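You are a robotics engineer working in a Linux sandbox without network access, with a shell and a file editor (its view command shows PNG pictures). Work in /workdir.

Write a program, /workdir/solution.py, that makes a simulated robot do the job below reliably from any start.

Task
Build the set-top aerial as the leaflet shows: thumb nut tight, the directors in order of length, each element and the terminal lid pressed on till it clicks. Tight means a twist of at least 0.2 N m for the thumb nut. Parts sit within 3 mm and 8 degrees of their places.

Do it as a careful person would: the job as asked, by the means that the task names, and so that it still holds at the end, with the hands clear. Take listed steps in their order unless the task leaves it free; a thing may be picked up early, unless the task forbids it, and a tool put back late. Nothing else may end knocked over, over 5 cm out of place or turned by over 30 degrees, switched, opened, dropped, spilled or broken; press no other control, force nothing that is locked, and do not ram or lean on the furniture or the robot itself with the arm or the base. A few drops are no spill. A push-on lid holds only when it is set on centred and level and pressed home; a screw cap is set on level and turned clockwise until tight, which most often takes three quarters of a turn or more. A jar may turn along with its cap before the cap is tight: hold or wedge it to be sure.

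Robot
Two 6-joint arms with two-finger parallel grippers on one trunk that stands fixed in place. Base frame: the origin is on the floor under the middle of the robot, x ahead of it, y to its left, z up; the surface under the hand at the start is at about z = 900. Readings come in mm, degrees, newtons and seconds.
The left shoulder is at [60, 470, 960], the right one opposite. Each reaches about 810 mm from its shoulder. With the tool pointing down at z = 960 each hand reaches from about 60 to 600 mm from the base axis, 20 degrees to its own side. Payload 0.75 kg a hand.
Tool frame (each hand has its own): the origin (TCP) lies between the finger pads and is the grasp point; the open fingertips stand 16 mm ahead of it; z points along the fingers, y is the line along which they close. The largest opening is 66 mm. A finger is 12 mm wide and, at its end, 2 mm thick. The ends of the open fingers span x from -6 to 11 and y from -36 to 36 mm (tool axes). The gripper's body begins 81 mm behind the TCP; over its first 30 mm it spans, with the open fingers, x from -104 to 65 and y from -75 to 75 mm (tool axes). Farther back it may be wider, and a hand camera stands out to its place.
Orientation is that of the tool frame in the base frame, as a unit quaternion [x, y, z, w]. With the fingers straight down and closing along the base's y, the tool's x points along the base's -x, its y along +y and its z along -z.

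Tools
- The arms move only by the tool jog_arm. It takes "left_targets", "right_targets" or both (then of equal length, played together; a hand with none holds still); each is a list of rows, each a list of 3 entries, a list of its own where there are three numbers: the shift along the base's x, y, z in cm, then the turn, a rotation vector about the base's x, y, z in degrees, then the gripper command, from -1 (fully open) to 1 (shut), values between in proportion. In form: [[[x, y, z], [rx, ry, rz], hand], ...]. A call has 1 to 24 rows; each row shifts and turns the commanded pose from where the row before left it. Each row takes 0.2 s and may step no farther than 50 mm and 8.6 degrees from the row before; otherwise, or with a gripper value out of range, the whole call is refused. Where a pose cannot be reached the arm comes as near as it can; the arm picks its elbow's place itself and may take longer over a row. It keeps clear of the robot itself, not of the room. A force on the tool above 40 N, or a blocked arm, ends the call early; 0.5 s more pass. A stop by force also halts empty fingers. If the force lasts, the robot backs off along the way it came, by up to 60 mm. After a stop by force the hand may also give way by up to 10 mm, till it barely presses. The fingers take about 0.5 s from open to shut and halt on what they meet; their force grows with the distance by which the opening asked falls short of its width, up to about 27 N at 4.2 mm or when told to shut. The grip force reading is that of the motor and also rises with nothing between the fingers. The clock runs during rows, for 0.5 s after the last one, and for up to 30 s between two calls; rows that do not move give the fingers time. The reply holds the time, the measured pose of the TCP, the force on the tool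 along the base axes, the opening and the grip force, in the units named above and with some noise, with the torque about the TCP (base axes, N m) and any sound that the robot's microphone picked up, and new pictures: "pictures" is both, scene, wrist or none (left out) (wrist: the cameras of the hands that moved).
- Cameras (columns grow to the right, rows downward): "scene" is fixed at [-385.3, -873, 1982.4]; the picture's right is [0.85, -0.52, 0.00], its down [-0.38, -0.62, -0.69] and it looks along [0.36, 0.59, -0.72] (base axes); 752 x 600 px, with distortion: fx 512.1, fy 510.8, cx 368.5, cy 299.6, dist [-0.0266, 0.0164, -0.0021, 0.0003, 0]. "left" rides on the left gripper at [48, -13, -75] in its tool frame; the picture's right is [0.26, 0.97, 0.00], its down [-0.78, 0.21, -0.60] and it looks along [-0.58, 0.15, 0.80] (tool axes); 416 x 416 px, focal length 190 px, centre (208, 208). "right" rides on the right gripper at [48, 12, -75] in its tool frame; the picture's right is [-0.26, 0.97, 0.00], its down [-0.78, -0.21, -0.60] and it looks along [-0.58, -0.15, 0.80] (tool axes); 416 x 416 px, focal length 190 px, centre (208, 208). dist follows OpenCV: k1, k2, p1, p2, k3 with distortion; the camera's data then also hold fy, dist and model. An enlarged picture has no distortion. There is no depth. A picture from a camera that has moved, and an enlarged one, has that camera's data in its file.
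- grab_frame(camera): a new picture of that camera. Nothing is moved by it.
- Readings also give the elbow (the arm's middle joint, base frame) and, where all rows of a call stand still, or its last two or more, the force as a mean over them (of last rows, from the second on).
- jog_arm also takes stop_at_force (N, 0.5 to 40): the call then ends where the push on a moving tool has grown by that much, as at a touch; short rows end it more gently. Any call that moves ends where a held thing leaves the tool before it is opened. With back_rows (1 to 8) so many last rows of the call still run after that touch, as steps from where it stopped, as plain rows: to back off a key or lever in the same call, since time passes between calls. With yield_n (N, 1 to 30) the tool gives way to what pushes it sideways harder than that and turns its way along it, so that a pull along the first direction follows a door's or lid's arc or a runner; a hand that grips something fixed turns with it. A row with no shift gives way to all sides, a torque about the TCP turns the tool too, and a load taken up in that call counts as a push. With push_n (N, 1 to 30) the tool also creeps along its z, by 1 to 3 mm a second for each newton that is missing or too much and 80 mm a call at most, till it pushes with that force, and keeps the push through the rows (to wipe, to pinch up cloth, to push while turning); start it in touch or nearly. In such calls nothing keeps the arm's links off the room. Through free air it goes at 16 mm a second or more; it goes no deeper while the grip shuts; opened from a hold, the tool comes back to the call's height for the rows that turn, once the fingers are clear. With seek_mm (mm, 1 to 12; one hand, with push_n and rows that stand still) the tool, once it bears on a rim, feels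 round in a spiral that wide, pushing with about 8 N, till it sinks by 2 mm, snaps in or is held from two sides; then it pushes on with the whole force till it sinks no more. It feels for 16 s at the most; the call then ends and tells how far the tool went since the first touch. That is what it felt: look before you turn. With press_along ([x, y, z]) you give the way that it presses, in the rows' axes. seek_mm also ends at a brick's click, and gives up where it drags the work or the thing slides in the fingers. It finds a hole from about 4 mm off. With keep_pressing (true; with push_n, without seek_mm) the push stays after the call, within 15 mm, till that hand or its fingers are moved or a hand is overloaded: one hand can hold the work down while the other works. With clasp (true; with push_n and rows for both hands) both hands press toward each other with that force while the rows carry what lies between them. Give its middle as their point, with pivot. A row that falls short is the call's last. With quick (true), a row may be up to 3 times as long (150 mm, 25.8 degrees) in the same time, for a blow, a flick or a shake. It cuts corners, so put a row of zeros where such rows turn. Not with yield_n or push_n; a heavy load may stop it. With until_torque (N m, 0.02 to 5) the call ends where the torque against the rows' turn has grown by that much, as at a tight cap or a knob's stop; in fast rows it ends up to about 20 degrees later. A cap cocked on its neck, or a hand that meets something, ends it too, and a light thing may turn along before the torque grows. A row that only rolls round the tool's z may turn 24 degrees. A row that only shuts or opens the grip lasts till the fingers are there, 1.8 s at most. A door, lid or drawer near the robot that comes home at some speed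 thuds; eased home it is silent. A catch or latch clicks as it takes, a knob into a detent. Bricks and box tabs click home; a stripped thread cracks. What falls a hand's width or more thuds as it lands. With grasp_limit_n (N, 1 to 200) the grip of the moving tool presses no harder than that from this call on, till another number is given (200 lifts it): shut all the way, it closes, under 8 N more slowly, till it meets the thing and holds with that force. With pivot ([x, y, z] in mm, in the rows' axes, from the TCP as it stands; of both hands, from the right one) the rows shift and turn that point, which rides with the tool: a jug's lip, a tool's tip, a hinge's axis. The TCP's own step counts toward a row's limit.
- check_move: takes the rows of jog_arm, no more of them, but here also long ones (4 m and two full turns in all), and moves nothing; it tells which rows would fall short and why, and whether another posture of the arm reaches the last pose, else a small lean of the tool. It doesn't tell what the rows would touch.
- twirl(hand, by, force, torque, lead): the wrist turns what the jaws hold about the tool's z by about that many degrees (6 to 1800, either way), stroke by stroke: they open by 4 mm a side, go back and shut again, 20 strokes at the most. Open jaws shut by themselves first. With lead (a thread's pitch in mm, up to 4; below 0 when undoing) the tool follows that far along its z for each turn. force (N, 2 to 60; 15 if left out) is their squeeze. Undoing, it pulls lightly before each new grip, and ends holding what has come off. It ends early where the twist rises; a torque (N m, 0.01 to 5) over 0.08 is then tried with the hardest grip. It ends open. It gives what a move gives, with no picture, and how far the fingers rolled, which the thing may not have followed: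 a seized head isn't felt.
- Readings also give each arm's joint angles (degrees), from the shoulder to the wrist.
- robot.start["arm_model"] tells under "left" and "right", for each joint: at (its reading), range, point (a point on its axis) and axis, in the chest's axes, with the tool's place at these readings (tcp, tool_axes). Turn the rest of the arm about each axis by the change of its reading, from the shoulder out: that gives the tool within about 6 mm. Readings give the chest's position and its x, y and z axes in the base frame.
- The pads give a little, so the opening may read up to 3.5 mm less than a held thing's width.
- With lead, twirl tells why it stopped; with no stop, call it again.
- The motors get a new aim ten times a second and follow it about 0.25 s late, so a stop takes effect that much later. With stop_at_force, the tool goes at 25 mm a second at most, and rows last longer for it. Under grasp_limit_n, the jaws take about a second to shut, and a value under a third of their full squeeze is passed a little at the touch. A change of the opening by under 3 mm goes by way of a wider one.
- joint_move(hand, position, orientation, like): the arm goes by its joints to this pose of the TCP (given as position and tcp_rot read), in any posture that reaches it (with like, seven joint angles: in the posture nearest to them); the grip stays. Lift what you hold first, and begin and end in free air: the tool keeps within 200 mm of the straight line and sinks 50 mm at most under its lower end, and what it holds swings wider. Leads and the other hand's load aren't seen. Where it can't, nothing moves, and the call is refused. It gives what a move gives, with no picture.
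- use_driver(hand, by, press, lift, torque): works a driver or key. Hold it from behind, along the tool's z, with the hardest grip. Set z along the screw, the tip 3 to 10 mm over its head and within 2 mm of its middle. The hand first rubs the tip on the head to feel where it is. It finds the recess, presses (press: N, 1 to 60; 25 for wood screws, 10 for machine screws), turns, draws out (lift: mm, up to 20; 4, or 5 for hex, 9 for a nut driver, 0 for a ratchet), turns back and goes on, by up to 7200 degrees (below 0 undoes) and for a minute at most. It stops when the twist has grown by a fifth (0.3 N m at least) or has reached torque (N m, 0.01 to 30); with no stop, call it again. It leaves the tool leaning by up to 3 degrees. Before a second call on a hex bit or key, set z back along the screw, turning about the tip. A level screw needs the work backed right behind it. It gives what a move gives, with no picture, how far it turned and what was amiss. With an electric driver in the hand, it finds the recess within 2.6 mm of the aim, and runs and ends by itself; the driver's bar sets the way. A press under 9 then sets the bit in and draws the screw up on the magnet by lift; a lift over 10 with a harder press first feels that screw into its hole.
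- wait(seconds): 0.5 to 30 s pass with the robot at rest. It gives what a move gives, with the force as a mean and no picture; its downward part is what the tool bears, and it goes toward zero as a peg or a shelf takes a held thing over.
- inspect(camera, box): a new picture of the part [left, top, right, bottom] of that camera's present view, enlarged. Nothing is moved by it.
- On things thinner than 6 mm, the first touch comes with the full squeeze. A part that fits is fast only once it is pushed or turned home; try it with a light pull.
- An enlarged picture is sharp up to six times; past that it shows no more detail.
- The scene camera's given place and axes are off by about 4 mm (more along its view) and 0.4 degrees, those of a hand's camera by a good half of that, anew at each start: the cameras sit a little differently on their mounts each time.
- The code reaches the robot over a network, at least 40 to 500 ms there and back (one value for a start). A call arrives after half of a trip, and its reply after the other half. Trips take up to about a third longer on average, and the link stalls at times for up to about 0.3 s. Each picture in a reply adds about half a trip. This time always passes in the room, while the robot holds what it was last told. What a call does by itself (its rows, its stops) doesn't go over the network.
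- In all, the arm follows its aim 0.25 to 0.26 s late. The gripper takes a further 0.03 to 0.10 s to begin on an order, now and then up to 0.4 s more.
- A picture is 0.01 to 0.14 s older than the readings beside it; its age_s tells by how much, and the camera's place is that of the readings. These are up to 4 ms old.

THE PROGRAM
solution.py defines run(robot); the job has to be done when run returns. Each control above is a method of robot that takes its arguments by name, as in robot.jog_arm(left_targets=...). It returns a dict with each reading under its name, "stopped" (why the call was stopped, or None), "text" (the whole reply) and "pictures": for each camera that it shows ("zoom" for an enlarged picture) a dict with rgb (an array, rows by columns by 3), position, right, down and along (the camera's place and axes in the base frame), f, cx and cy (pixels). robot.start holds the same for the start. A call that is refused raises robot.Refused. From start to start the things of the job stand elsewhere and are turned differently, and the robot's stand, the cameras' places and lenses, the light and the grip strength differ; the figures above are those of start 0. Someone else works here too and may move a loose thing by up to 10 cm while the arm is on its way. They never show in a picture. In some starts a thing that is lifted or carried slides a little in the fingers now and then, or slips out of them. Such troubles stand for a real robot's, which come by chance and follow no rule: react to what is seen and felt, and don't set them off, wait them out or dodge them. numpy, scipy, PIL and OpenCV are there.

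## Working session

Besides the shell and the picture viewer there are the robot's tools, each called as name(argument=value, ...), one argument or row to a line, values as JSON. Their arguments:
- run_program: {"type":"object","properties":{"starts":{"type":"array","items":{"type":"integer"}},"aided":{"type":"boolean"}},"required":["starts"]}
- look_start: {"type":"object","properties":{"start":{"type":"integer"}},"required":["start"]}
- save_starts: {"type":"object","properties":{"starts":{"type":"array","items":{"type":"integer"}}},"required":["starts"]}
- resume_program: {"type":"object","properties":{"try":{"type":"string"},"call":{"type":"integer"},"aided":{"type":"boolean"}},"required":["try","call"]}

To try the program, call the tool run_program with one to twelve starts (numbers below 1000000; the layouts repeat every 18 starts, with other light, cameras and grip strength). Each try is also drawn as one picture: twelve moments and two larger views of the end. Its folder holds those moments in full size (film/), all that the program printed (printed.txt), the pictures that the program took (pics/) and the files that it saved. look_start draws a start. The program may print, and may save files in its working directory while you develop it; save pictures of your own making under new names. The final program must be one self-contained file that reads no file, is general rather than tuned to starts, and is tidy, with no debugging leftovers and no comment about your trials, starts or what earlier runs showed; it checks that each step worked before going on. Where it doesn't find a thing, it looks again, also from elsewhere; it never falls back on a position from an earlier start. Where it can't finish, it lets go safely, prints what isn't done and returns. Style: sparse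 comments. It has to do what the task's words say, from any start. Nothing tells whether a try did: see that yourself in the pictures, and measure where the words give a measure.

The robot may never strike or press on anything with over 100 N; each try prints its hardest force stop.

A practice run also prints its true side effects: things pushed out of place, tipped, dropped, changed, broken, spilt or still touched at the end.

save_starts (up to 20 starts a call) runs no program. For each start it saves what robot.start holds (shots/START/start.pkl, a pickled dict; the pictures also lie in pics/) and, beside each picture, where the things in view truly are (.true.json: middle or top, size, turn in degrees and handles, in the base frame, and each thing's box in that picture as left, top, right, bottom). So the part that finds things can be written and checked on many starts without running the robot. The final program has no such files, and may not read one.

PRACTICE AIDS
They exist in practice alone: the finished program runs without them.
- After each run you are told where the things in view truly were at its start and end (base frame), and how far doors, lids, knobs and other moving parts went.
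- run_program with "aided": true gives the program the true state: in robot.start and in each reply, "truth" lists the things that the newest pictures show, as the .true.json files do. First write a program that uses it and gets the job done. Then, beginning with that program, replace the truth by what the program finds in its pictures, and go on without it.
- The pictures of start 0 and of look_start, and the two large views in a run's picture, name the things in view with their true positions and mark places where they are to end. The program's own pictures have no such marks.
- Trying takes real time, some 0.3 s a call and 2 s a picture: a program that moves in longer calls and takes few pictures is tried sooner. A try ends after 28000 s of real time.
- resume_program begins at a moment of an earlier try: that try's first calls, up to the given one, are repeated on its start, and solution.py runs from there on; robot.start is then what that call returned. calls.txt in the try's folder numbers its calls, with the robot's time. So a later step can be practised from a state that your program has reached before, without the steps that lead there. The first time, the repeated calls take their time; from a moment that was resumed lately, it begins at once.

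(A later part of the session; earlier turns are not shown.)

```bash
cd /workdir; wc -l src/*.py; cat src/a_geom.py src/b_arm.py
```

```text
   126 src/a_geom.py
   210 src/b_arm.py
   101 src/c_view.py
   101 src/d_shape.py
    65 src/e_parts.py
   146 src/f_fit.py
   126 src/g_calib.py
   279 src/h_find.py
   175 src/i_room.py
   119 src/j_grasp.py
   196 src/k_look.py
   220 src/l_handle.py
   144 src/m_site.py
   280 src/n_build.py
  2288 total
"""Builds the set-top aerial with two arms.

The arms calibrate themselves from their hand cameras, every part is located by fitting
its shape to pictures, and each fitting is watched and checked before the next one.
Units: mm, degrees, newtons.
"""
import collections
import contextlib
import functools
import itertools

import cv2
import numpy as np
from scipy import ndimage
from scipy.sparse.csgraph import dijkstra
from scipy.spatial import ConvexHull, cKDTree
from scipy.spatial.distance import cdist
from scipy.spatial.transform import Rotation

TABLE = 900.0
EX, EY, EZ = np.eye(3)
CHANCE = np.random.default_rng(0)
inv = np.linalg.inv


# ---------------------------------------------------------------- geometry

def norm(v):
    return np.linalg.norm(v, axis=-1)


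def unit(v):
    v = np.asarray(v, float)
    return v / np.maximum(norm(v), 1e-9)[..., None]


def rot(vector):
    return Rotation.from_rotvec(np.array(vector, float), degrees=True).as_matrix()


def rotvec(R):
    return Rotation.from_matrix(R[..., :3, :3]).as_rotvec(degrees=True)


def pose(p=(0, 0, 0), R=np.eye(3)):
    T = np.zeros(np.broadcast_shapes(np.shape(p)[:-1], R.shape[:-2]) + (4, 4))
    T[..., :3, :3], T[..., :3, 3], T[..., 3, 3] = R, p, 1
    return T


def spin(axis, angle):
    """Pose(s) turned about coordinate axis 0, 1 or 2."""
    c, s = np.cos(np.radians(angle)), np.sin(np.radians(angle))
    T = np.zeros(np.shape(angle) + (4, 4)) + np.eye(4)
    i, j = (axis + 1) % 3, (axis + 2) % 3
    T[..., i, i], T[..., i, j], T[..., j, i], T[..., j, j] = c, -s, s, c
    return T


def shift(x=0.0, y=0.0, z=0.0):
    return pose((x, y, z))


def apply(T, points):
    points = np.asarray(points, float)
    if points.ndim == 1:
        return T[..., :3, :3] @ points + T[..., :3, 3]
    return points @ np.swapaxes(T[..., :3, :3], -1, -2) + T[..., None, :3, 3]


def nudged(T, step):
    return pose(T[:3, 3] + step[..., :3], rot(step[..., 3:]) @ T[:3, :3])


def offset(A, B):
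    """Shift and turn, in the parent's axes, that lead from pose B to pose A."""
    turn = rotvec(A[..., :3, :3] @ np.swapaxes(B[..., :3, :3], -1, -2))
    return np.concatenate([A[..., :3, 3] - B[..., :3, 3], turn], -1)


def angle(a, b):
    return np.degrees(np.arccos(np.clip(np.sum(unit(a) * unit(b), -1), -1, 1)))


def heading(v):
    return np.degrees(np.arctan2(v[..., 1], v[..., 0]))


def swing(a, b):
    """The shortest rotation that takes direction a to direction b."""
    return rot(unit(np.cross(a, b)) * angle(a, b))


def levelled(T, height):
    return pose((*T[:2, 3], height), swing(T[:3, 2], EZ) @ T[:3, :3])


# ---------------------------------------------------------------- kinematics

UPPER_ARM, FOREARM, HAND_LENGTH = (60.0, 0.0, 300.0), 300.0, 199.8


def forward(q, shoulder, side):
    """Poses of the elbow, the wrist and the tool."""
    q = np.asarray(q, float)
    elbow = pose(shoulder) @ spin(2, -side * q[..., 0]) @ spin(1, q[..., 1]) @ pose(UPPER_ARM)
    wrist = elbow @ spin(1, q[..., 2]) @ shift(z=FOREARM) @ spin(2, -side * q[..., 3])
    tool = wrist @ spin(1, q[..., 4]) @ spin(2, -side * q[..., 5]) @ shift(z=HAND_LENGTH)
    return elbow, wrist, tool


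def inverse(T, shoulder, side):
    """Joint angles for tool pose(s); NaN where the arm is too short."""
    w = T[..., :3, 3] - HAND_LENGTH * T[..., :3, 2] - shoulder
    upper = norm(UPPER_ARM)
    kink = np.degrees(np.arctan2(UPPER_ARM[0], UPPER_ARM[2]))
    c = (np.sum(w * w, -1) - upper ** 2 - FOREARM ** 2) / (2 * upper * FOREARM)
    bend = np.arccos(np.where(np.abs(c) <= 1, c, np.nan))
    lean = np.degrees(np.arctan2(norm(w[..., :2]), w[..., 2])
                      - np.arctan2(FOREARM * np.sin(bend), upper + FOREARM * np.cos(bend)))
    yaw, bend = heading(w), np.degrees(bend)
    M = spin(1, -lean - bend) @ spin(2, -yaw) @ T
    roll = heading(M[..., :2, 2])
    pitch = np.degrees(np.arccos(np.clip(M[..., 2, 2], -1, 1)))
    twist = np.degrees(np.arctan2(M[..., 2, 1], -M[..., 2, 0]))
    return np.stack([-side * yaw, lean - kink, bend + kink, -side * roll, pitch, -side * twist], -1)


JOINT_LOW = np.array([-100, -70, 30, -120, 12, -168])
JOINT_HIGH = np.array([100, 66, 165, 120, 120, 168])
SOFTNESS = np.array([1.33, 0.216, 0.252, 5.7, 1.55, 5.5])  # degrees per N m
FULL_OPENING = 66.0
SLACK = 16.0  # how much wider than a part the fingers open


class Trouble(Exception):
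    """A step did not go as it should."""


class NoWay(Trouble):
    """The arms cannot do a step as things stand."""


class NoGrasp(NoWay):
    """No grasp leads from where a part lies to where it is wanted."""


def fingers_down(yaw=0.0, pitch=0.0, roll=0.0):
    return spin(2, yaw) @ spin(1, 180 + np.asarray(pitch)) @ spin(0, roll)


class Arm:
    """One arm. Poses are true ones: the readings corrected by the calibration."""

    def __init__(self, rig, name):
        self.rig, self.name, self.side = rig, name, 1 if name == "left" else -1
        start = rig.state
        model = start["arm_model"][name]
        chest = np.round(start["chest position"])
        self.given_shoulder = chest + model["point"][1]
        tool = pose(chest + model["tcp"], Rotation.from_matrix(np.transpose(model["tool_axes"])).as_matrix())
        picture = start["pictures"][name]
        self.given_mount = inv(tool) @ camera_pose(picture)
        self.f, self.centre = picture["f"], np.array([picture["cx"], picture["cy"]])
        self.errors = np.zeros(15)      # joint offsets, the camera's shift and turn, the shoulder's shift
        self.slack = np.zeros(6)        # where each joint lies in its friction band, -1 to 1
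        self.command = self.lead(self.q, self.slack)
        self.opening = FULL_OPENING
        self.held, self.held_width = None, 0.0
        self.table_tone = np.zeros(3, np.float32)

    @property
    def shoulder(self):
        return self.given_shoulder + self.errors[12:]

    def fk(self, q):
        return forward(q, self.shoulder, self.side)[2]

    def ik(self, T):
        return inverse(T, self.shoulder, self.side)

    def reading(self, key):
        return np.array(self.rig.state[f"{self.name}_{key}"], float)

    @property
    def motors(self):
        read = pose(self.reading("position"), Rotation.from_quat(self.reading("tcp_rot")).as_matrix())
        return inverse(read, self.given_shoulder, self.side)

    @property
    def q(self):
        return self.motors + self.errors[:6]

    @property
    def tool(self):
        return self.fk(self.q)

    @property
    def mount(self):
        return pose(self.errors[6:9], rot(self.errors[9:12])) @ self.given_mount

    @property
    def width(self):
        return float(self.reading("width"))

    def margin(self, T):
        """Degrees left to the nearest joint limit; negative out of reach."""
        q = self.ik(T) - self.errors[:6]
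        return np.nan_to_num(np.minimum(q - JOINT_LOW, JOINT_HIGH - q).min(-1), nan=-99)

    def lead(self, q, slack):
        """The command that holds the joints at these angles against their sag and friction."""
        reach = norm(forward(q, self.shoulder, self.side)[1][:2, 3] - self.shoulder[:2]) / 1000
        sag, band = (0, 0.3 - 2.8 * reach, -0.52, 0, 0, 0), (0.15, 0.08 + 1.5 * reach, 0.38, 0.12, 0.17, 0.1)
        return self.fk(q - self.errors[:6] + sag + np.multiply(band, slack))

    def give(self, force, point=None):
        """How far the joints yield when the tool exerts a force at a point."""
        local = np.zeros(3) if point is None else apply(inv(self.tool), point)
        levers = np.degrees(apply(self.fk(self.q + 0.01 * np.eye(6)), local) - apply(self.tool, local)) / 10
        return SOFTNESS * (levers @ force)

    def rows_to(self, command):
        step, self.command = offset(command, self.command), command
        n = int(max(norm(step[:3]) / 49, norm(step[3:]) / 8.5)) + 1
        return [[list(step[:3] / 10 / n), list(step[3:] / n), 1 - 2 * self.opening / FULL_OPENING]] * n

    def rows(self, path):
        rows = []
        for before, q in zip([self.q, *path], path):
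            self.slack = np.clip(self.slack + (q - before) / 0.04, -1, 1)
            rows += self.rows_to(self.lead(q, self.slack))
        return rows

    def push(self, force, point=None, steps=3):
        """Bear on what the tool touches with about this force; with none, go slack."""
        q, give, rows = self.q, self.give(np.array(force, float), point), []
        self.slack = np.clip(give / 0.3, -1, 1)
        for share in np.arange(1, steps + 1) / steps:
            rows += self.rows_to(self.lead(q + share * give, self.slack))
        return self.rig.play({self: rows}, free=False)

    def line(self, goal, step=40.0, turn=6.0):
        """Joint angles along the straight way to a pose, as far as the arm reaches."""
        way = offset(goal, self.tool)
        n = int(max(norm(way[:3]) / step, norm(way[3:]) / turn)) + 1
        path = self.ik(nudged(self.tool, way * np.arange(1, n + 1)[:, None] / n))
        reached = np.isfinite(path).all(1)
        return path[reached] if reached.any() else [self.q]

    def arc(self, start, goal, step=32.0, turn=5.6):
        """Joint angles from one set to another, with a soft beginning and end."""
        probe = self.fk(np.linspace(start, goal, 13))
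        way = offset(probe[1:], probe[:-1])
        share = np.linspace(0, 1, int(max(norm(way[:, :3]).sum() / step, norm(way[:, 3:]).sum() / turn)) + 4)[1:]
        return start + np.outer(share ** 2 * (3 - 2 * share), goal - start)

    def follow(self, path, **options):
        return self.rig.play({self: self.rows(path)}, **options)

    def settle(self, goal, tolerance=1.0, step=12.0):
        """Goes straight to a pose through free air, correcting till it is there."""
        for attempt in range(3):
            self.follow(self.line(goal, step))
            error = norm(offset(self.tool, goal)[:3] * (1, 1, 0.6))
            if error < tolerance:
                return
            if attempt and error > 4:
                raise Trouble(f"the {self.name} hand is held up")

    def roll(self, turn, **options):
        """Turns the tool clockwise about its own axis."""
        return self.rig.play({self: self.rows_to(self.command @ spin(2, turn))}, free=False, **options)

    def set_opening(self, opening):
        self.opening = min(opening, FULL_OPENING)
        self.rig.play({self: self.rows_to(self.command) * 2}, free=False)

    def take(self, body, local):
        if body.holder:
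            body.holder.held = None
        body.local, body.holder, self.held, self.held_width = local, self, body, self.width

    def forget_load(self):
        if self.held:
            self.held.local, self.held.holder, self.held = self.held.pose, None, None

    def let_go(self):
        self.forget_load()
        self.set_opening(self.width + SLACK)

    def back_off(self, distance=35.0):
        self.follow(self.line(self.tool @ shift(z=-distance), 10))


def camera_pose(picture):
    axes = np.stack([picture["right"], picture["down"], picture["along"]], 1)
    return pose(picture["position"], Rotation.from_matrix(axes).as_matrix())


class Rig:
    """The link to the robot, with its latest readings."""

    def __init__(self, robot):
        self.robot, self.state = robot, dict(robot.start)
        self.arms = [Arm(self, "left"), Arm(self, "right")]
        self.sounds = collections.Counter()

    def other(self, arm):
        return self.arms[1 - self.arms.index(arm)]

    def call(self, control, **arguments):
        try:
            reply = getattr(self.robot, control)(**arguments)
        except self.robot.Refused as refusal:
            raise Trouble(f"a call was refused ({refusal})") from refusal
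        self.state.update(reply)
        self.sounds.update(sound for sound in ("snap", "pop") if sound in str(reply.get("heard")))
        for arm in self.arms:
            if arm.held and arm.width < 0.45 * arm.held_width:
                name = arm.held.name
                arm.forget_load()
                raise Trouble(f"the {name} slipped out of the fingers")
        return reply

    def play(self, rows, free=True, **options):
        count = max(len(r) for r in rows.values())
        rows = {arm: r + [[[0, 0, 0], [0, 0, 0], r[-1][2]]] * (count - len(r)) for arm, r in rows.items()}
        for i in range(0, count, 24):
            reply = self.call("jog_arm", **{f"{a.name}_targets": r[i:i + 24] for a, r in rows.items()}, **options)
            if reply["stopped"]:
                break
        for arm in rows:
            if free or reply["stopped"]:
                arm.command = arm.lead(arm.q, arm.slack)
        return reply
```

```bash
cd /workdir; cat src/n_build.py
```

```text
# ---------------------------------------------------------------- building

ENTRIES = {"mast": 34, "boom": 31.3, "nut": 16.3, "lid": 6}  # the height over its seat at which a part first touches
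CLICKING = ("reflector", "dipole", "lid", *DIRECTORS)
TIGHT = 0.25  # N m beyond the twist of the free-running nut
NUT_WIDTH, PITCH, STROKE = 24.8, 1.0, 280


def key_point(body):
    """Where a part meets its seat, in the part's frame."""
    return STUD_HOLE * EX * (body.name == "boom")


class Builder(SitePlanner):
    """Fits the parts in the leaflet's order."""

    def __init__(self, robot):
        super().__init__(robot)
        self.fitted, self.tight, self.pops_mended = [], False, 0

    def host(self, body):
        return self.bodies[SEATS[body.name][0]]

    def seat(self, body):
        return self.host(body).pose @ SEATS[body.name][1]

    def sits(self, body):
        """Whether the part is on its seat; the boom droops and the nut stands high until it is tight."""
        seat, point = self.seat(body), key_point(body)
        gap = apply(body.pose, point) - apply(seat, point)
        turn = norm(offset(alike(body.name, body.pose), seat)[:, 3:]).min()
        high, askew = {"nut": (12, 22), "boom": (5.5, 11)}.get(body.name, (3, 7))
        return norm(gap[:2]) < 3.5 and abs(gap[2]) < high and turn < askew

    def carry_along(self, host, before):
        """What is fitted on a part that has moved has moved with it."""
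        for body in self.fitted:
            if self.host(body) is host:
                old, body.local = body.local, host.local @ inv(before) @ body.local
                self.carry_along(body, old)

    def track(self, body, views):
        """Brings the pose of a part of the aerial up to date, and tells whether it was seen there."""
        before, pivot = body.local, pose(key_point(body))
        level = before @ spin(0, -np.degrees(np.arcsin(before[2, 1])))
        starts = [level @ pose(step) for step in (0 * EX, *ring(4, 4, 0), -3 * EZ)]
        if body.name == "boom":
            turns = [spin(2, turn) for turn in (-4, -2, 2, 4)] + [spin(1, turn) for turn in (-7, -4, -2, 2, 4, 7)]
            starts += [level @ pivot @ turn @ inv(pivot) for turn in turns]
        tries = [body.at(start) for start in starts]
        for guess in tries:
            fit([guess], views, self.others(body), (4, 2, 1.2), leeway=(4, 4, 3, 1, 1, 3))
        guess = max(tries, key=lambda guess: guess.support)
        if guess.support > 0.8 * SURE:
            body.adopt(guess)
            self.carry_along(body, before)
        return guess.support > 0.8 * SURE

    def review(self, body):
        radius, views = np.clip(norm(body.shape.high) + 20, 40, 240), []
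        for _ in range(2):
            views.append(self.look(body.middle, radius, views, 40, [body]))
        return self.track(body, views)

    def find_aerial(self):
        foot, before = self.bodies["foot"], self.bodies["foot"].local
        self.locate(foot)
        foot.local = foot.local @ spin(2, 180 * (angle(before[:3, 0], foot.pose[:3, 0]) > 90))
        self.carry_along(foot, before)
        for body in self.fitted[:2]:
            self.review(body)

    def watch(self, body):
        """Measures a held part and its seat together, with its own hand's camera and with the other one's."""
        host, entry = self.host(body), ENTRIES.get(body.name, 9)
        point = apply(self.seat(body), key_point(body) + (entry + 6) * EZ)
        radius = {"nut": 32, "lid": 45}.get(body.name, 75)
        own = self.zoom(body.holder, point, 0.8 * radius)
        views = [own, self.look(point, radius, [own], 25, [body, host])]
        self.feel(body, views)
        if not self.track(host, views):
            self.find_aerial()
            return False
        before = host.local
        fit([body, host], views, self.others(body, host), (1.5, 1.2), leeway=(2, 2, 2, 1, 1, 1))
        self.carry_along(host, before)
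        return body.support > 0.7 * SURE

    def line_up(self, body, attempt):
        """Holds the part just over its seat; later attempts aim a little beside where the last one stuck."""
        arm, entry = body.holder, ENTRIES.get(body.name, 9)
        aside = spin(2, 137 * attempt)[:3, 0] * 0.6 * np.sqrt(max(attempt - 1, 0))
        for _ in range(6):
            seen = self.watch(body)
            goal = pose(aside - entry * EZ) @ self.seat(body) @ shift(z=entry) @ inv(body.local)
            error = offset(shift(z=entry + 5) @ goal, arm.tool)
            if not seen or norm(error[:2]) > 15 or norm(error[3:]) > 12:
                arm.follow(arm.line(shift(z=10) @ arm.tool, 5))
                self.hover(body)
            elif norm(error * (1, 1, 0.5, 1, 1, 1)) > 3.5:
                arm.settle(shift(z=entry + 5) @ goal, 2, step=5)
            else:
                arm.settle(shift(z=entry + 3) @ goal, 0.7, step=3)
                return goal
        raise Trouble(f"the {body.name} does not line up with its seat")

    def hover(self, body):
        turned = self.carry(body, alike(body.name, self.seat(body)))
        body.local = alike(body.name, body.local)[-turned]

    def lower(self, body, goal):
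        """Lets a part down in short steps, and tells whether it went in."""
        arm, entry = body.holder, ENTRIES.get(body.name, 9)
        end = 7 if body.name == "nut" else 0
        for height in np.linspace(entry, end, 2 + int((entry - end) / 6))[1:]:
            arm.follow(arm.line(shift(z=height) @ goal, 2), free=False)
            if offset(arm.tool, goal)[2] > height + 2.5 and body.name not in CLICKING:
                pivot = shift(z=height) @ goal @ body.local @ pose(key_point(body))
                turns = np.sin(np.linspace(0, 4 * np.pi, 21)) * (12 if body.name == "nut" else 1.5)
                wriggle = arm.ik(pivot @ spin(2, turns) @ inv(pivot) @ shift(z=height) @ goal)
                arm.follow(wriggle[np.isfinite(wriggle).all(1)], free=False)
            if offset(arm.tool, goal)[2] > height + 3.2:
                break
        return offset(arm.tool, goal)[2] < end + 4.5

    def press(self, body, most=12):
        """Presses a held part on, harder and harder, and tells whether it clicked."""
        arm, start = body.holder, body.pose
        for force in range(3, most + 1, 2):
            if self.sounds["snap"] or offset(start, body.pose)[2] > 12:
                break
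            arm.push(-force * EZ, body.pose[:3, 3])
        for _ in range(2):
            arm.push(-1.5 * EZ, body.pose[:3, 3])
        return self.sounds["snap"] > 0

    def insert(self, body):
        arm = body.holder
        self.hover(body)
        for attempt in range(9 if body.name == "nut" else 5):
            goal = self.line_up(body, attempt)
            self.sounds["snap"] = 0
            inside = self.lower(body, goal)
            if body.name in CLICKING:
                inside = self.press(body, 9 if inside else 5) or self.watch(body) and self.sits(body)
            elif inside:
                arm.push(-2.5 * EZ, apply(body.pose, key_point(body)))
            if inside:
                arm.let_go()
                arm.back_off()
                return
            arm.follow(arm.line(shift(z=ENTRIES.get(body.name, 9) + 6) @ goal, 4))
        raise Trouble(f"the {body.name} does not go onto its seat")

    def press_again(self, body):
        grasps = Grasps(body.name, body.shape)
        cost = self.reach_costs(body, body.pose[None], self.obstacles(body), grasps.firm)[:, 0] + grasps.costs
        side, index = np.unravel_index((cost + self.whims(cost.shape)).argmin(), cost.shape)
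        arm, where, self.sounds["snap"] = self.arms[side], body.pose, 0
        self.grip(arm, body, grasps.tools[index], grasps.widths[index])
        self.press(body, 15)
        arm.let_go()
        arm.back_off()
        body.local = where

    def fit_part(self, body):
        if body.holder or body.local is None or not (self.sits(body) and self.review(body) and self.sits(body)):
            site = self.bodies["foot"].pose
            self.locate(body)
            for other in self.lying_on(body):
                self.clear(other, site)
                self.locate(body)
            try:
                self.fetch(body, self.seat_costs(body, self.seat(body), self.obstacles(body)))
            except NoGrasp:
                self.clear(body, site)
                raise
            self.insert(body)
            if not (body.name in CLICKING and self.sounds["snap"]) and not (self.review(body) and self.sits(body)):
                raise Trouble(f"the {body.name} is not on its seat")
        if body.name in CLICKING:
            if not self.sounds["snap"]:
                self.press_again(body)
            if not self.sounds["snap"]:
                raise Trouble(f"the {body.name} has not clicked")
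            body.local = self.seat(body)
        self.fitted.append(body)
        self.sounds["snap"] = 0

    def mend(self):
        """After a pop, finds the part that has come loose and presses it on again."""
        for body in [body for body in self.fitted[::-1] if body.name in CLICKING]:
            if self.pops_mended >= self.sounds["pop"]:
                return
            if self.review(body) and self.sits(body):
                self.press_again(body)
                self.pops_mended += self.sounds.pop("snap")
            else:
                self.fitted.remove(body)
                self.pops_mended += 1
        self.pops_mended = self.sounds["pop"]

    def twist(self, arm):
        return np.mean([self.call("wait", seconds=0.5)[f"{arm.name}_moment"][2] for _ in range(3)])

    def twist_home(self, arm, free_twist):
        """Turns on in small steps, bearing down to keep the foot still, and tells whether the nut got tight."""
        arm.push(-6 * EZ)
        for step in range(16):
            twist = self.twist(arm) - free_twist
            if twist > TIGHT or arm.margin(arm.tool) < -3 or (step > 4 and twist < 0.06):
                return twist > TIGHT
            arm.roll(np.clip(70 * (TIGHT - twist), 3, 8))
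        return False

    def stroke(self, arm, twists):
        """Grips the nut and turns it as far as the wrist goes, or till it is tight."""
        arm.set_opening(0)
        for _ in range(2):
            if abs(arm.width - NUT_WIDTH) > 3:
                raise Trouble("the fingers have no hold on the nut")
            if arm.roll(STROKE / 2, until_torque=0.11)["stopped"] or arm.reading("moment")[2] > np.median(twists) + 0.1:
                self.tight = self.twist_home(arm, np.median(twists)) and abs(arm.width - NUT_WIDTH) < 3
                break
            twists.append(arm.reading("moment")[2])
        arm.set_opening(NUT_WIDTH + SLACK)

    def tighten(self):
        nut, twists = self.bodies["nut"], [0.05]
        arm = min(self.arms, key=lambda arm: strain(arm, screwing_pose(arm, nut.pose)))
        arm.opening = NUT_WIDTH + SLACK
        self.move(arm, shift(z=18) @ screwing_pose(arm, nut.pose, 150))
        for strokes in range(16):
            if strokes % 3 == 0:
                own = self.zoom(arm, nut.middle, 30)
                nut.local = levelled(nut.local, nut.local[2, 3])
                if not self.track(nut, [own, self.look(nut.middle, 40, [own], 25, [nut], [self.other(arm)])]):
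                    raise Trouble("the nut is not where it was")
            arm.settle(screwing_pose(arm, nut.pose, 150), 1.5, step=5)
            self.stroke(arm, twists)
            if self.tight:
                arm.back_off(22)
                return self.find_aerial()
            nut.local[2, 3] = max(nut.local[2, 3] - PITCH * STROKE / 360, self.seat(nut)[2, 3])
            arm.follow(arm.arc(arm.q, arm.ik(shift(z=2) @ screwing_pose(arm, nut.pose, 150))))
        raise Trouble("the nut does not get tight")

    def remaining(self):
        return [name for name in SEATS if self.bodies[name] not in self.fitted]

    def build(self):
        self.survey()
        self.persist(self.set_foot)
        for _ in range(2 * len(SEATS)):
            if not self.remaining():
                return
            name = self.remaining()[0]
            self.persist(self.fit_part, self.bodies[name])
            if name == "nut":
                self.persist(self.tighten)
            self.persist(self.mend)

    def finish(self):
        """Leaves the hands empty and clear of the aerial."""
        for arm in self.arms:
            with contextlib.suppress(Trouble):
                self.persist(self.rest, arm)


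def run(robot):
    builder = Builder(robot)
    try:
        builder.build()
        print("The aerial is built.")
    except Trouble as trouble:
        undone = builder.remaining() + ["tightening the nut"] * (not builder.tight)
        print(f"Stopped: {trouble}. Not done: {', '.join(undone) or 'making sure of every click'}.")
    builder.finish()
```

```bash
cd /workdir; cat src/j_grasp.py src/k_look.py
```

```text
# ---------------------------------------------------------------- grasps

FINGERTIP = np.array([3.2, 0, 16])
HAND_OVER = 3.0  # the cost of passing a part to the other hand


def grasps_at(centre, closing, width, tilts, cost=0.0, firm=True, depth=5.0, approach=-EZ):
    """Tool poses that close on a point; a firm grasp is one with which the part can be seated."""
    for tilt, y in itertools.product(tilts, (closing, -closing)):
        z = rot(tilt * closing) @ approach
        yield pose(centre, np.c_[np.cross(y, z), y, z]) @ pose(depth * EZ - FINGERTIP), width, cost, firm


def rod_grasps(centre, width, rolls):
    for roll in rolls:
        turned = rot(roll * EY)
        yield from grasps_at(centre, turned @ EX, width, np.sign(centre[1]) * np.array([20, 0, -20, -35, -50]),
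                             cost=abs(centre[1]) / 100, firm=False, approach=-turned @ EZ)


def list_grasps(name):
    above, below = np.arange(-70, 71, 10), np.arange(90, 271, 15)
    if name == "foot":
        yield from grasps_at((0, 0, 33), EX, 37.9, above, depth=9)
        yield from grasps_at((0, 0, 33), EY, 31.8, above, depth=9)
    elif name == "mast":
        yield from grasps_at((0, 0, 95), EY, 23.8, above, depth=6.5)
        yield from grasps_at((0, 0, 92), EX, 39.7, above, 0.7)
        for closing, width in ((EX, 19.6), (EY, 13.6)):
            yield from grasps_at((0, 0, 68), closing, width, (-90, -75, 75, 90), 0.3)
            yield from grasps_at((0, 0, 25), closing, width, range(60, 301, 15), 0.5, firm=False)
    elif name == "boom":
        for x in (-80, -45, -12, 10, 45, 80):
            for roll in (0, 90, 180, 270):
                turned = rot(roll * EX)
                yield from grasps_at((x, 0, 7.5) + 2.5 * turned @ EZ, turned @ EY, 15, above[1::1 + (roll > 0)],
                                     abs(x + 5) / 40, firm=abs(x) < 20 and not roll, depth=6, approach=-turned @ EZ)
    elif name == "nut":
        for closing in ring(1, 12, 0, start=15)[:6]:
            yield from grasps_at((0, 0, 10), closing, 24.8, range(-45, 46, 15))
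            yield from grasps_at((0, 0, 9), closing, 24.8, range(90, 271, 30), firm=False, depth=3)
    elif name == "lid":
        for closing, width in ((EX, 33.8), (EY, 43.8)):
            yield from grasps_at((0, 0, 6.5), closing, width, above, depth=4)
            yield from grasps_at((0, 0, 3.5), closing, width, below, firm=False, depth=4)
    elif name == "reflector":
        yield from grasps_at((0, 0, 55), EX, 11.8, above, 0.3, depth=7)
        yield from grasps_at((0, 0, 38), EX, 11.8, above, depth=7)
        yield from grasps_at((0, 0, 49), EY, 17.6, (-105, -90, -75, -60, 60, 75, 90, 105), 0.5, depth=3)
        for y in (-80, -45, 45, 80):
            yield from rod_grasps((0, y, 63), 6, [0])
    elif name == "dipole":
        yield from grasps_at((0, 0, 14), EX, 32, above, depth=7)
        yield from grasps_at((0, 0, 12), EX, 32, below, firm=False)
        for y in (-85, -50, 50, 85):
            yield from rod_grasps((0, y, 8.2), 27, (0, 180))
            yield from rod_grasps((11, y, 8.2), 5, (60, 90, 120))
            yield from rod_grasps((-11, y, 8.2), 5, (-60, -90, -120))
    else:
        yield from grasps_at((0, 0, 8.5), EX, 18, above)
        yield from grasps_at((0, 0, 5), EX, 18, below, firm=False)
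        for y in (40, DIRECTORS[name] / 2 - 16):
            for side in (-1, 1):
                yield from rod_grasps((0, side * y, 7), 5, range(0, 360, 45))


@functools.cache
class Grasps:
    """The ways to hold a part, and which two of them leave room for each other."""

    def __init__(self, name, shape):
        usable = [grasp for grasp in list_grasps(name) if self.clears(shape, *grasp[:2])]
        self.tools, self.widths, self.costs, self.firm = map(np.array, zip(*usable))
        self.balls = np.array([self.bulk(tool, width) for tool, width in zip(self.tools, self.widths)])

    @staticmethod
    def clears(shape, tool, width):
        way = tool @ pose(np.outer((0, 10, 22, 35), -EZ))
        balls = np.r_[placed(tool[None], hand_balls(width + 4)), placed(way, hand_balls(width + SLACK))]
        return np.all(shape.distance(balls[..., :3]) > balls[..., 3])

    @staticmethod
    def bulk(tool, width):
        balls = hand_balls(width + SLACK / 2)
        return placed(tool, balls[(balls[:, 3] > 4) | (np.arange(len(balls)) % 2 == 0)] * (1, 1, 1, 1.2) + (0, 0, 0, 2))

    def apart_from(self, balls):
        return gaps(self.balls, balls).min(1) > 0

    def apart(self):
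        return np.array([self.apart_from(balls) for balls in self.balls])

    def relayed(self, costs):
        """Costs by arm and grasp, where the part may change hands up to twice on the way."""
        for _ in range(2):
            costs = np.minimum(costs, HAND_OVER + np.where(self.apart, (costs + self.costs)[::-1, None], np.inf).min(-1))
        return costs


def strain(arm, tools):
    """The cost of working in these poses: it grows near the joints' limits and with the hand's tilt."""
    margin = arm.margin(tools)
    return np.where(margin > 0, 1.5 * np.exp(-np.abs(margin) / 8) + 0.7 * (1 + tools[..., 2, 2]), np.inf)


def access(arm, tools, widths, obstacles, rise, tolerance=0.0):
    """The cost of coming to these poses with open fingers and of rising from them, or the other way round."""
    cost, widths = strain(arm, tools) + strain(arm, shift(z=rise) @ tools), np.broadcast_to(widths, tools.shape[:-2])
    for width in np.unique(widths[np.isfinite(cost)]):
        chosen, spare = (widths == width) & np.isfinite(cost), np.full(cost.shape, FAR)
        for up, back in ((0, 0), (0, 14), (0, 35), (rise / 2, 0), (rise, 0)):
            live = chosen & (spare > -tolerance)
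            hand = hand_balls(min(width + SLACK * (up == 0), FULL_OPENING))
            spare[live] = np.minimum(spare[live], obstacles.spare(arm, shift(z=up) @ tools[live] @ shift(z=-back), hand))
        cost += np.where(spare > -tolerance, 2 * np.exp(-np.maximum(spare, -1) / 2), np.inf)
    return cost / 2


# ---------------------------------------------------------------- moving about and looking

SURVEY = [  # the left hand's x, y, z, yaw, pitch and roll; the right hand mirrors them
    (260, 150, 1135, 10, -10, 0), (330, 200, 1135, -60, 0, -12), (360, 330, 1150, -75, -12, -8),
    (370, 470, 1180, -65, 0, -12), (340, 600, 1190, -80, -15, 0), (260, 620, 1190, -10, -18, 0),
    (330, 480, 1180, 5, 0, 10), (290, 340, 1150, -5, -22, -8), (370, 540, 1190, 70, -8, 10),
    (370, 400, 1160, 80, -15, 5), (360, 260, 1140, 65, 0, 12)]
SURVEY_MIDDLE = [(320, 110, 1125, 75, 0, 20), (290, 30, 1125, 0, -15, 20)]
REST = (270, 370, 1190, -25, -18, 0)
SURE = 0.36  # the support above which a fit is believed


def mirrored(arm, x, y, z, yaw, pitch, roll):
    return shift(x, arm.side * y, z) @ fingers_down(arm.side * yaw, pitch, arm.side * roll)


def balls_of(arm):
    return arm_balls(arm, arm.q, cargo_of(arm))


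def heart(body):
    """The point of a part that is looked at."""
    return apply(body.pose, MARKS[body.name][1]) if body.name in MARKS else body.middle


class Workplace(Rig):
    """The robot together with what it knows of the table."""

    def __init__(self, robot):
        super().__init__(robot)
        self.bodies = {name: Body(name, shape) for name, shape in part_shapes().items()}
        self.room, self.setbacks = None, 0

    def others(self, *bodies):
        return [body for body in self.bodies.values() if body.local is not None and body not in bodies]

    def obstacles(self, *without, extra=(), beside=None):
        standing_about = [body for body in self.others(*without) if not body.holder]
        return Obstacles(self.room, [*standing_about, *extra], balls_of(beside) if beside else ())

    def travel(self, arm, goal):
        for _ in range(3):
            stations = Route(arm, goal, self.obstacles(beside=self.other(arm))).find()
            arm.follow([q for a, b in zip([arm.q, *stations], stations) for q in arm.arc(a, b)])
            if norm(offset(arm.tool, goal)[:3]) < 20:
                return
        raise Trouble(f"the {arm.name} arm is held up")

    def rest(self, arm):
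        self.travel(arm, mirrored(arm, *REST))

    def move(self, arm, goal):
        """Takes the tool to a pose; the other arm makes room if it is in the way."""
        other = self.other(arm)
        if arm.margin(goal) < -8:
            raise Trouble(f"the {arm.name} arm does not reach")
        if not other.held and gaps(arm_balls(arm, arm.ik(goal), cargo_of(arm)), balls_of(other)).min() < 70:
            self.rest(other)
        try:
            self.travel(arm, goal)
        except NoWay:
            if other.held:
                raise
            self.rest(other)
            self.travel(arm, goal)

    def photograph(self, arm):
        return View(arm, self.call("grab_frame", camera=arm.name)["pictures"][arm.name])

    def zoom(self, arm, point, radius):
        local = apply(inv(arm.tool @ arm.mount), point)
        half = np.clip(arm.f * radius * norm(local) / local[2] ** 2, 32, arm.centre.min() - 1)
        middle = np.clip(arm.centre + arm.f * local[:2] / local[2], half, 2 * arm.centre - half)
        box = np.r_[middle - half, middle + half].tolist()
        return View(arm, self.call("inspect", camera=arm.name, box=box)["pictures"]["zoom"])

    def viewpoint(self, arm, point, radius, earlier, elevation, subjects):
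        """The cost of the arm's best pose to look at a point from, and that pose."""
        other, distance = self.other(arm), np.clip(120 + 1.6 * radius, 220, 420)
        yaw, dip, roll, away = CHANCE.uniform((0, 12, 0, 0.7 * distance), (360, 88, 360, 560), (7000, 4)).T
        cameras = pose(point) @ spin(2, yaw) @ spin(1, 90 + dip) @ spin(2, roll) @ pose(np.outer(away, -EZ))
        tools = cameras @ spin(0, -35) @ inv(arm.mount)
        if angle(apply(inv(arm.tool @ arm.mount @ spin(0, 35)), point) * (0.5, 1, 1), EZ) < 9:
            tools[0] = arm.tool
        tools = tools[(arm.margin(tools) > 4) & (tools[:, 2, 3] > TABLE + 70)][:500]
        balls = arm_balls(arm, arm.ik(tools), hand_balls(FULL_OPENING))
        tools = tools[(self.obstacles().clearance(balls).min(1) > 28) & (gaps(balls, balls_of(other)).min(1) > 70)]
        if not len(tools):
            return np.inf, None
        eyes, spots = (tools @ arm.mount)[:, :3, 3], point + np.r_[ring(14, 5, 0), ring(5, 3, 12)]
        hidden = np.zeros((len(spots), len(eyes)), bool)
        for body in [*self.others(*subjects), Body("hand", hand_shape(round(other.width)), other.tool)]:
            back = inv(body.pose)
            hidden |= [body.shape.hides(apply(back, eyes), spot) for spot in apply(back, spots)]
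        cost = (4 * hidden.mean(0) + np.abs(norm(eyes - point) - distance) / 250 + strain(arm, tools) / 2
                + np.abs(90 - angle(eyes - point, EZ) - elevation) / 40
                + np.sqrt(norm((arm.ik(tools) - arm.q) * Route.LEVERS)) / 18
                + sum(2 * np.maximum(1 - angle(eyes - point, view.eye - point) / 60, 0) for view in earlier))
        return cost.min(), tools[cost.argmin()]

    def look(self, point, radius, earlier=(), elevation=55, subjects=(), arms=None):
        """An enlarged view of a place from a free hand, from another side than the earlier views."""
        arms = arms or [arm for arm in self.arms if not arm.held]
        options = [(*self.viewpoint(arm, point, radius, earlier, elevation, subjects), arm) for arm in arms]
        _, tool, arm = min(options, key=lambda option: option[0])
        if tool is None:
            raise Trouble("no place to look from")
        if norm(offset(tool, arm.tool)) > 0.5:
            self.travel(arm, tool)
        return self.zoom(arm, point, radius)

    def sweep(self):
        """Takes both hands over the whole table, picturing it from many sides."""
        views = []
        stops = [(self.arms, stop) for stop in SURVEY]
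        stops += [([arm], stop) for arm in self.arms for stop in (*SURVEY_MIDDLE, REST)]
        for arms, stop in stops:
            self.play({arm: arm.rows(arm.arc(arm.q, arm.ik(mirrored(arm, *stop)))) for arm in arms})
            views += [self.photograph(arm) for arm in arms if stop is not REST]
        return views

    def survey(self):
        """Calibrates the arms and finds the parts and the clutter."""
        views = self.sweep()
        calibration = Calibration(self.arms, views)
        top, ground = TopView(views, 12), TopView(views, 2)
        for name in FLAT:
            self.bodies[name].adopt(identify_flat(self.bodies[name], top, views, self.others()))
        edge = ground.front_edge()
        votes = Votes(views, [PAINTS[paint] for paint, _, _ in MARKS.values()], WORK_LOW, WORK_HIGH, 6)
        votes.shares[ground.covered(edge, self.others(), 70)[ground.cells(votes.grid)]] = 0
        votes.shares[apply(inv(edge), votes.grid)[..., 0] < -12] = 0
        for name in ("foot", "boom", *MARKS):
            body = self.bodies[name]
            if name in MARKS:
                for guess in identify(body, votes.marks(name)[:12], views, self.others())[:1]:
                    body.adopt(guess)
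            if body.support > SURE:
                votes.erase(body)
        foot = self.bodies["foot"]
        calibration.refine([foot] + [body for body in self.others(foot) if body.support > SURE], views, foot)
        self.room = Room(ground, edge, self.others(), views)
        for body in self.bodies.values():
            body.supports = {}
        for name in MARKS:
            if self.bodies[name].support < 0.5:
                self.locate(self.bodies[name])

    def examine(self, body, earlier):
        """Looks closely at where a loose part is thought to be, and tells whether it is there."""
        radius, views = np.clip(norm(body.shape.high) + 12, 40, 240 if body.name in FLAT else 100), []
        for _ in range(2):
            views.append(self.look(body.middle, radius, views, subjects=[body]))
        earlier += views
        others, tries = self.others(body), [body]
        for guess in tries:
            guess = polished(guess, views, others)
            if min(guess.score, guess.support) > SURE + 0.1 * (len(earlier) > 2 or norm(guess.middle - body.middle) > 6):
                body.adopt(guess)
                return True
            if len(tries) == 1 and body.name in MARKS:
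                tries += self.candidates(body, earlier, heart(body), 60)[:1]
        return False

    def candidates(self, body, views, centre, radius):
        others = self.others(body)
        if body.name in FLAT:
            return [identify_flat(body, TopView(views, 12), views, others)]
        low, high = np.r_[centre[:2] - radius, TABLE + 3], np.r_[centre[:2] + radius, TABLE + 165]
        votes = Votes(views, [PAINTS[MARKS[body.name][0]]], low, high, 5)
        for other in others:
            votes.erase(other)
        marks = votes.marks(body.name)
        return identify(body, marks[(self.room.clutter(marks) > 0) & (self.room.inset(marks) > -12)][:6], views, others)

    def locate(self, body):
        """Finds a loose part: where it was last, else near there, else anywhere on the table."""
        if body.holder:
            return
        views, places = [], [(self.room.edge[0, 3] + 130, y) for y in (-100, 150, -350, 400, -600, 600)]
        if body.local is not None:
            if self.examine(body, views):
                return
            places = [body.middle[:2]] * 2 + sorted(places, key=lambda place: norm(place - body.middle[:2]))
        for place in places:
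            body.local, centre, views = None, np.r_[place, TABLE + 15], views[-12:]
            for count in range(4):
                views.append(self.look(centre, 190, views[len(views) - count:], 65))
            for guess in self.candidates(body, views, centre, 230)[:2]:
                body.adopt(guess)
                if guess.score > 0.35 and self.examine(body, views):
                    return
        body.local = None
        raise Trouble(f"the {body.name} is nowhere to be seen")
```

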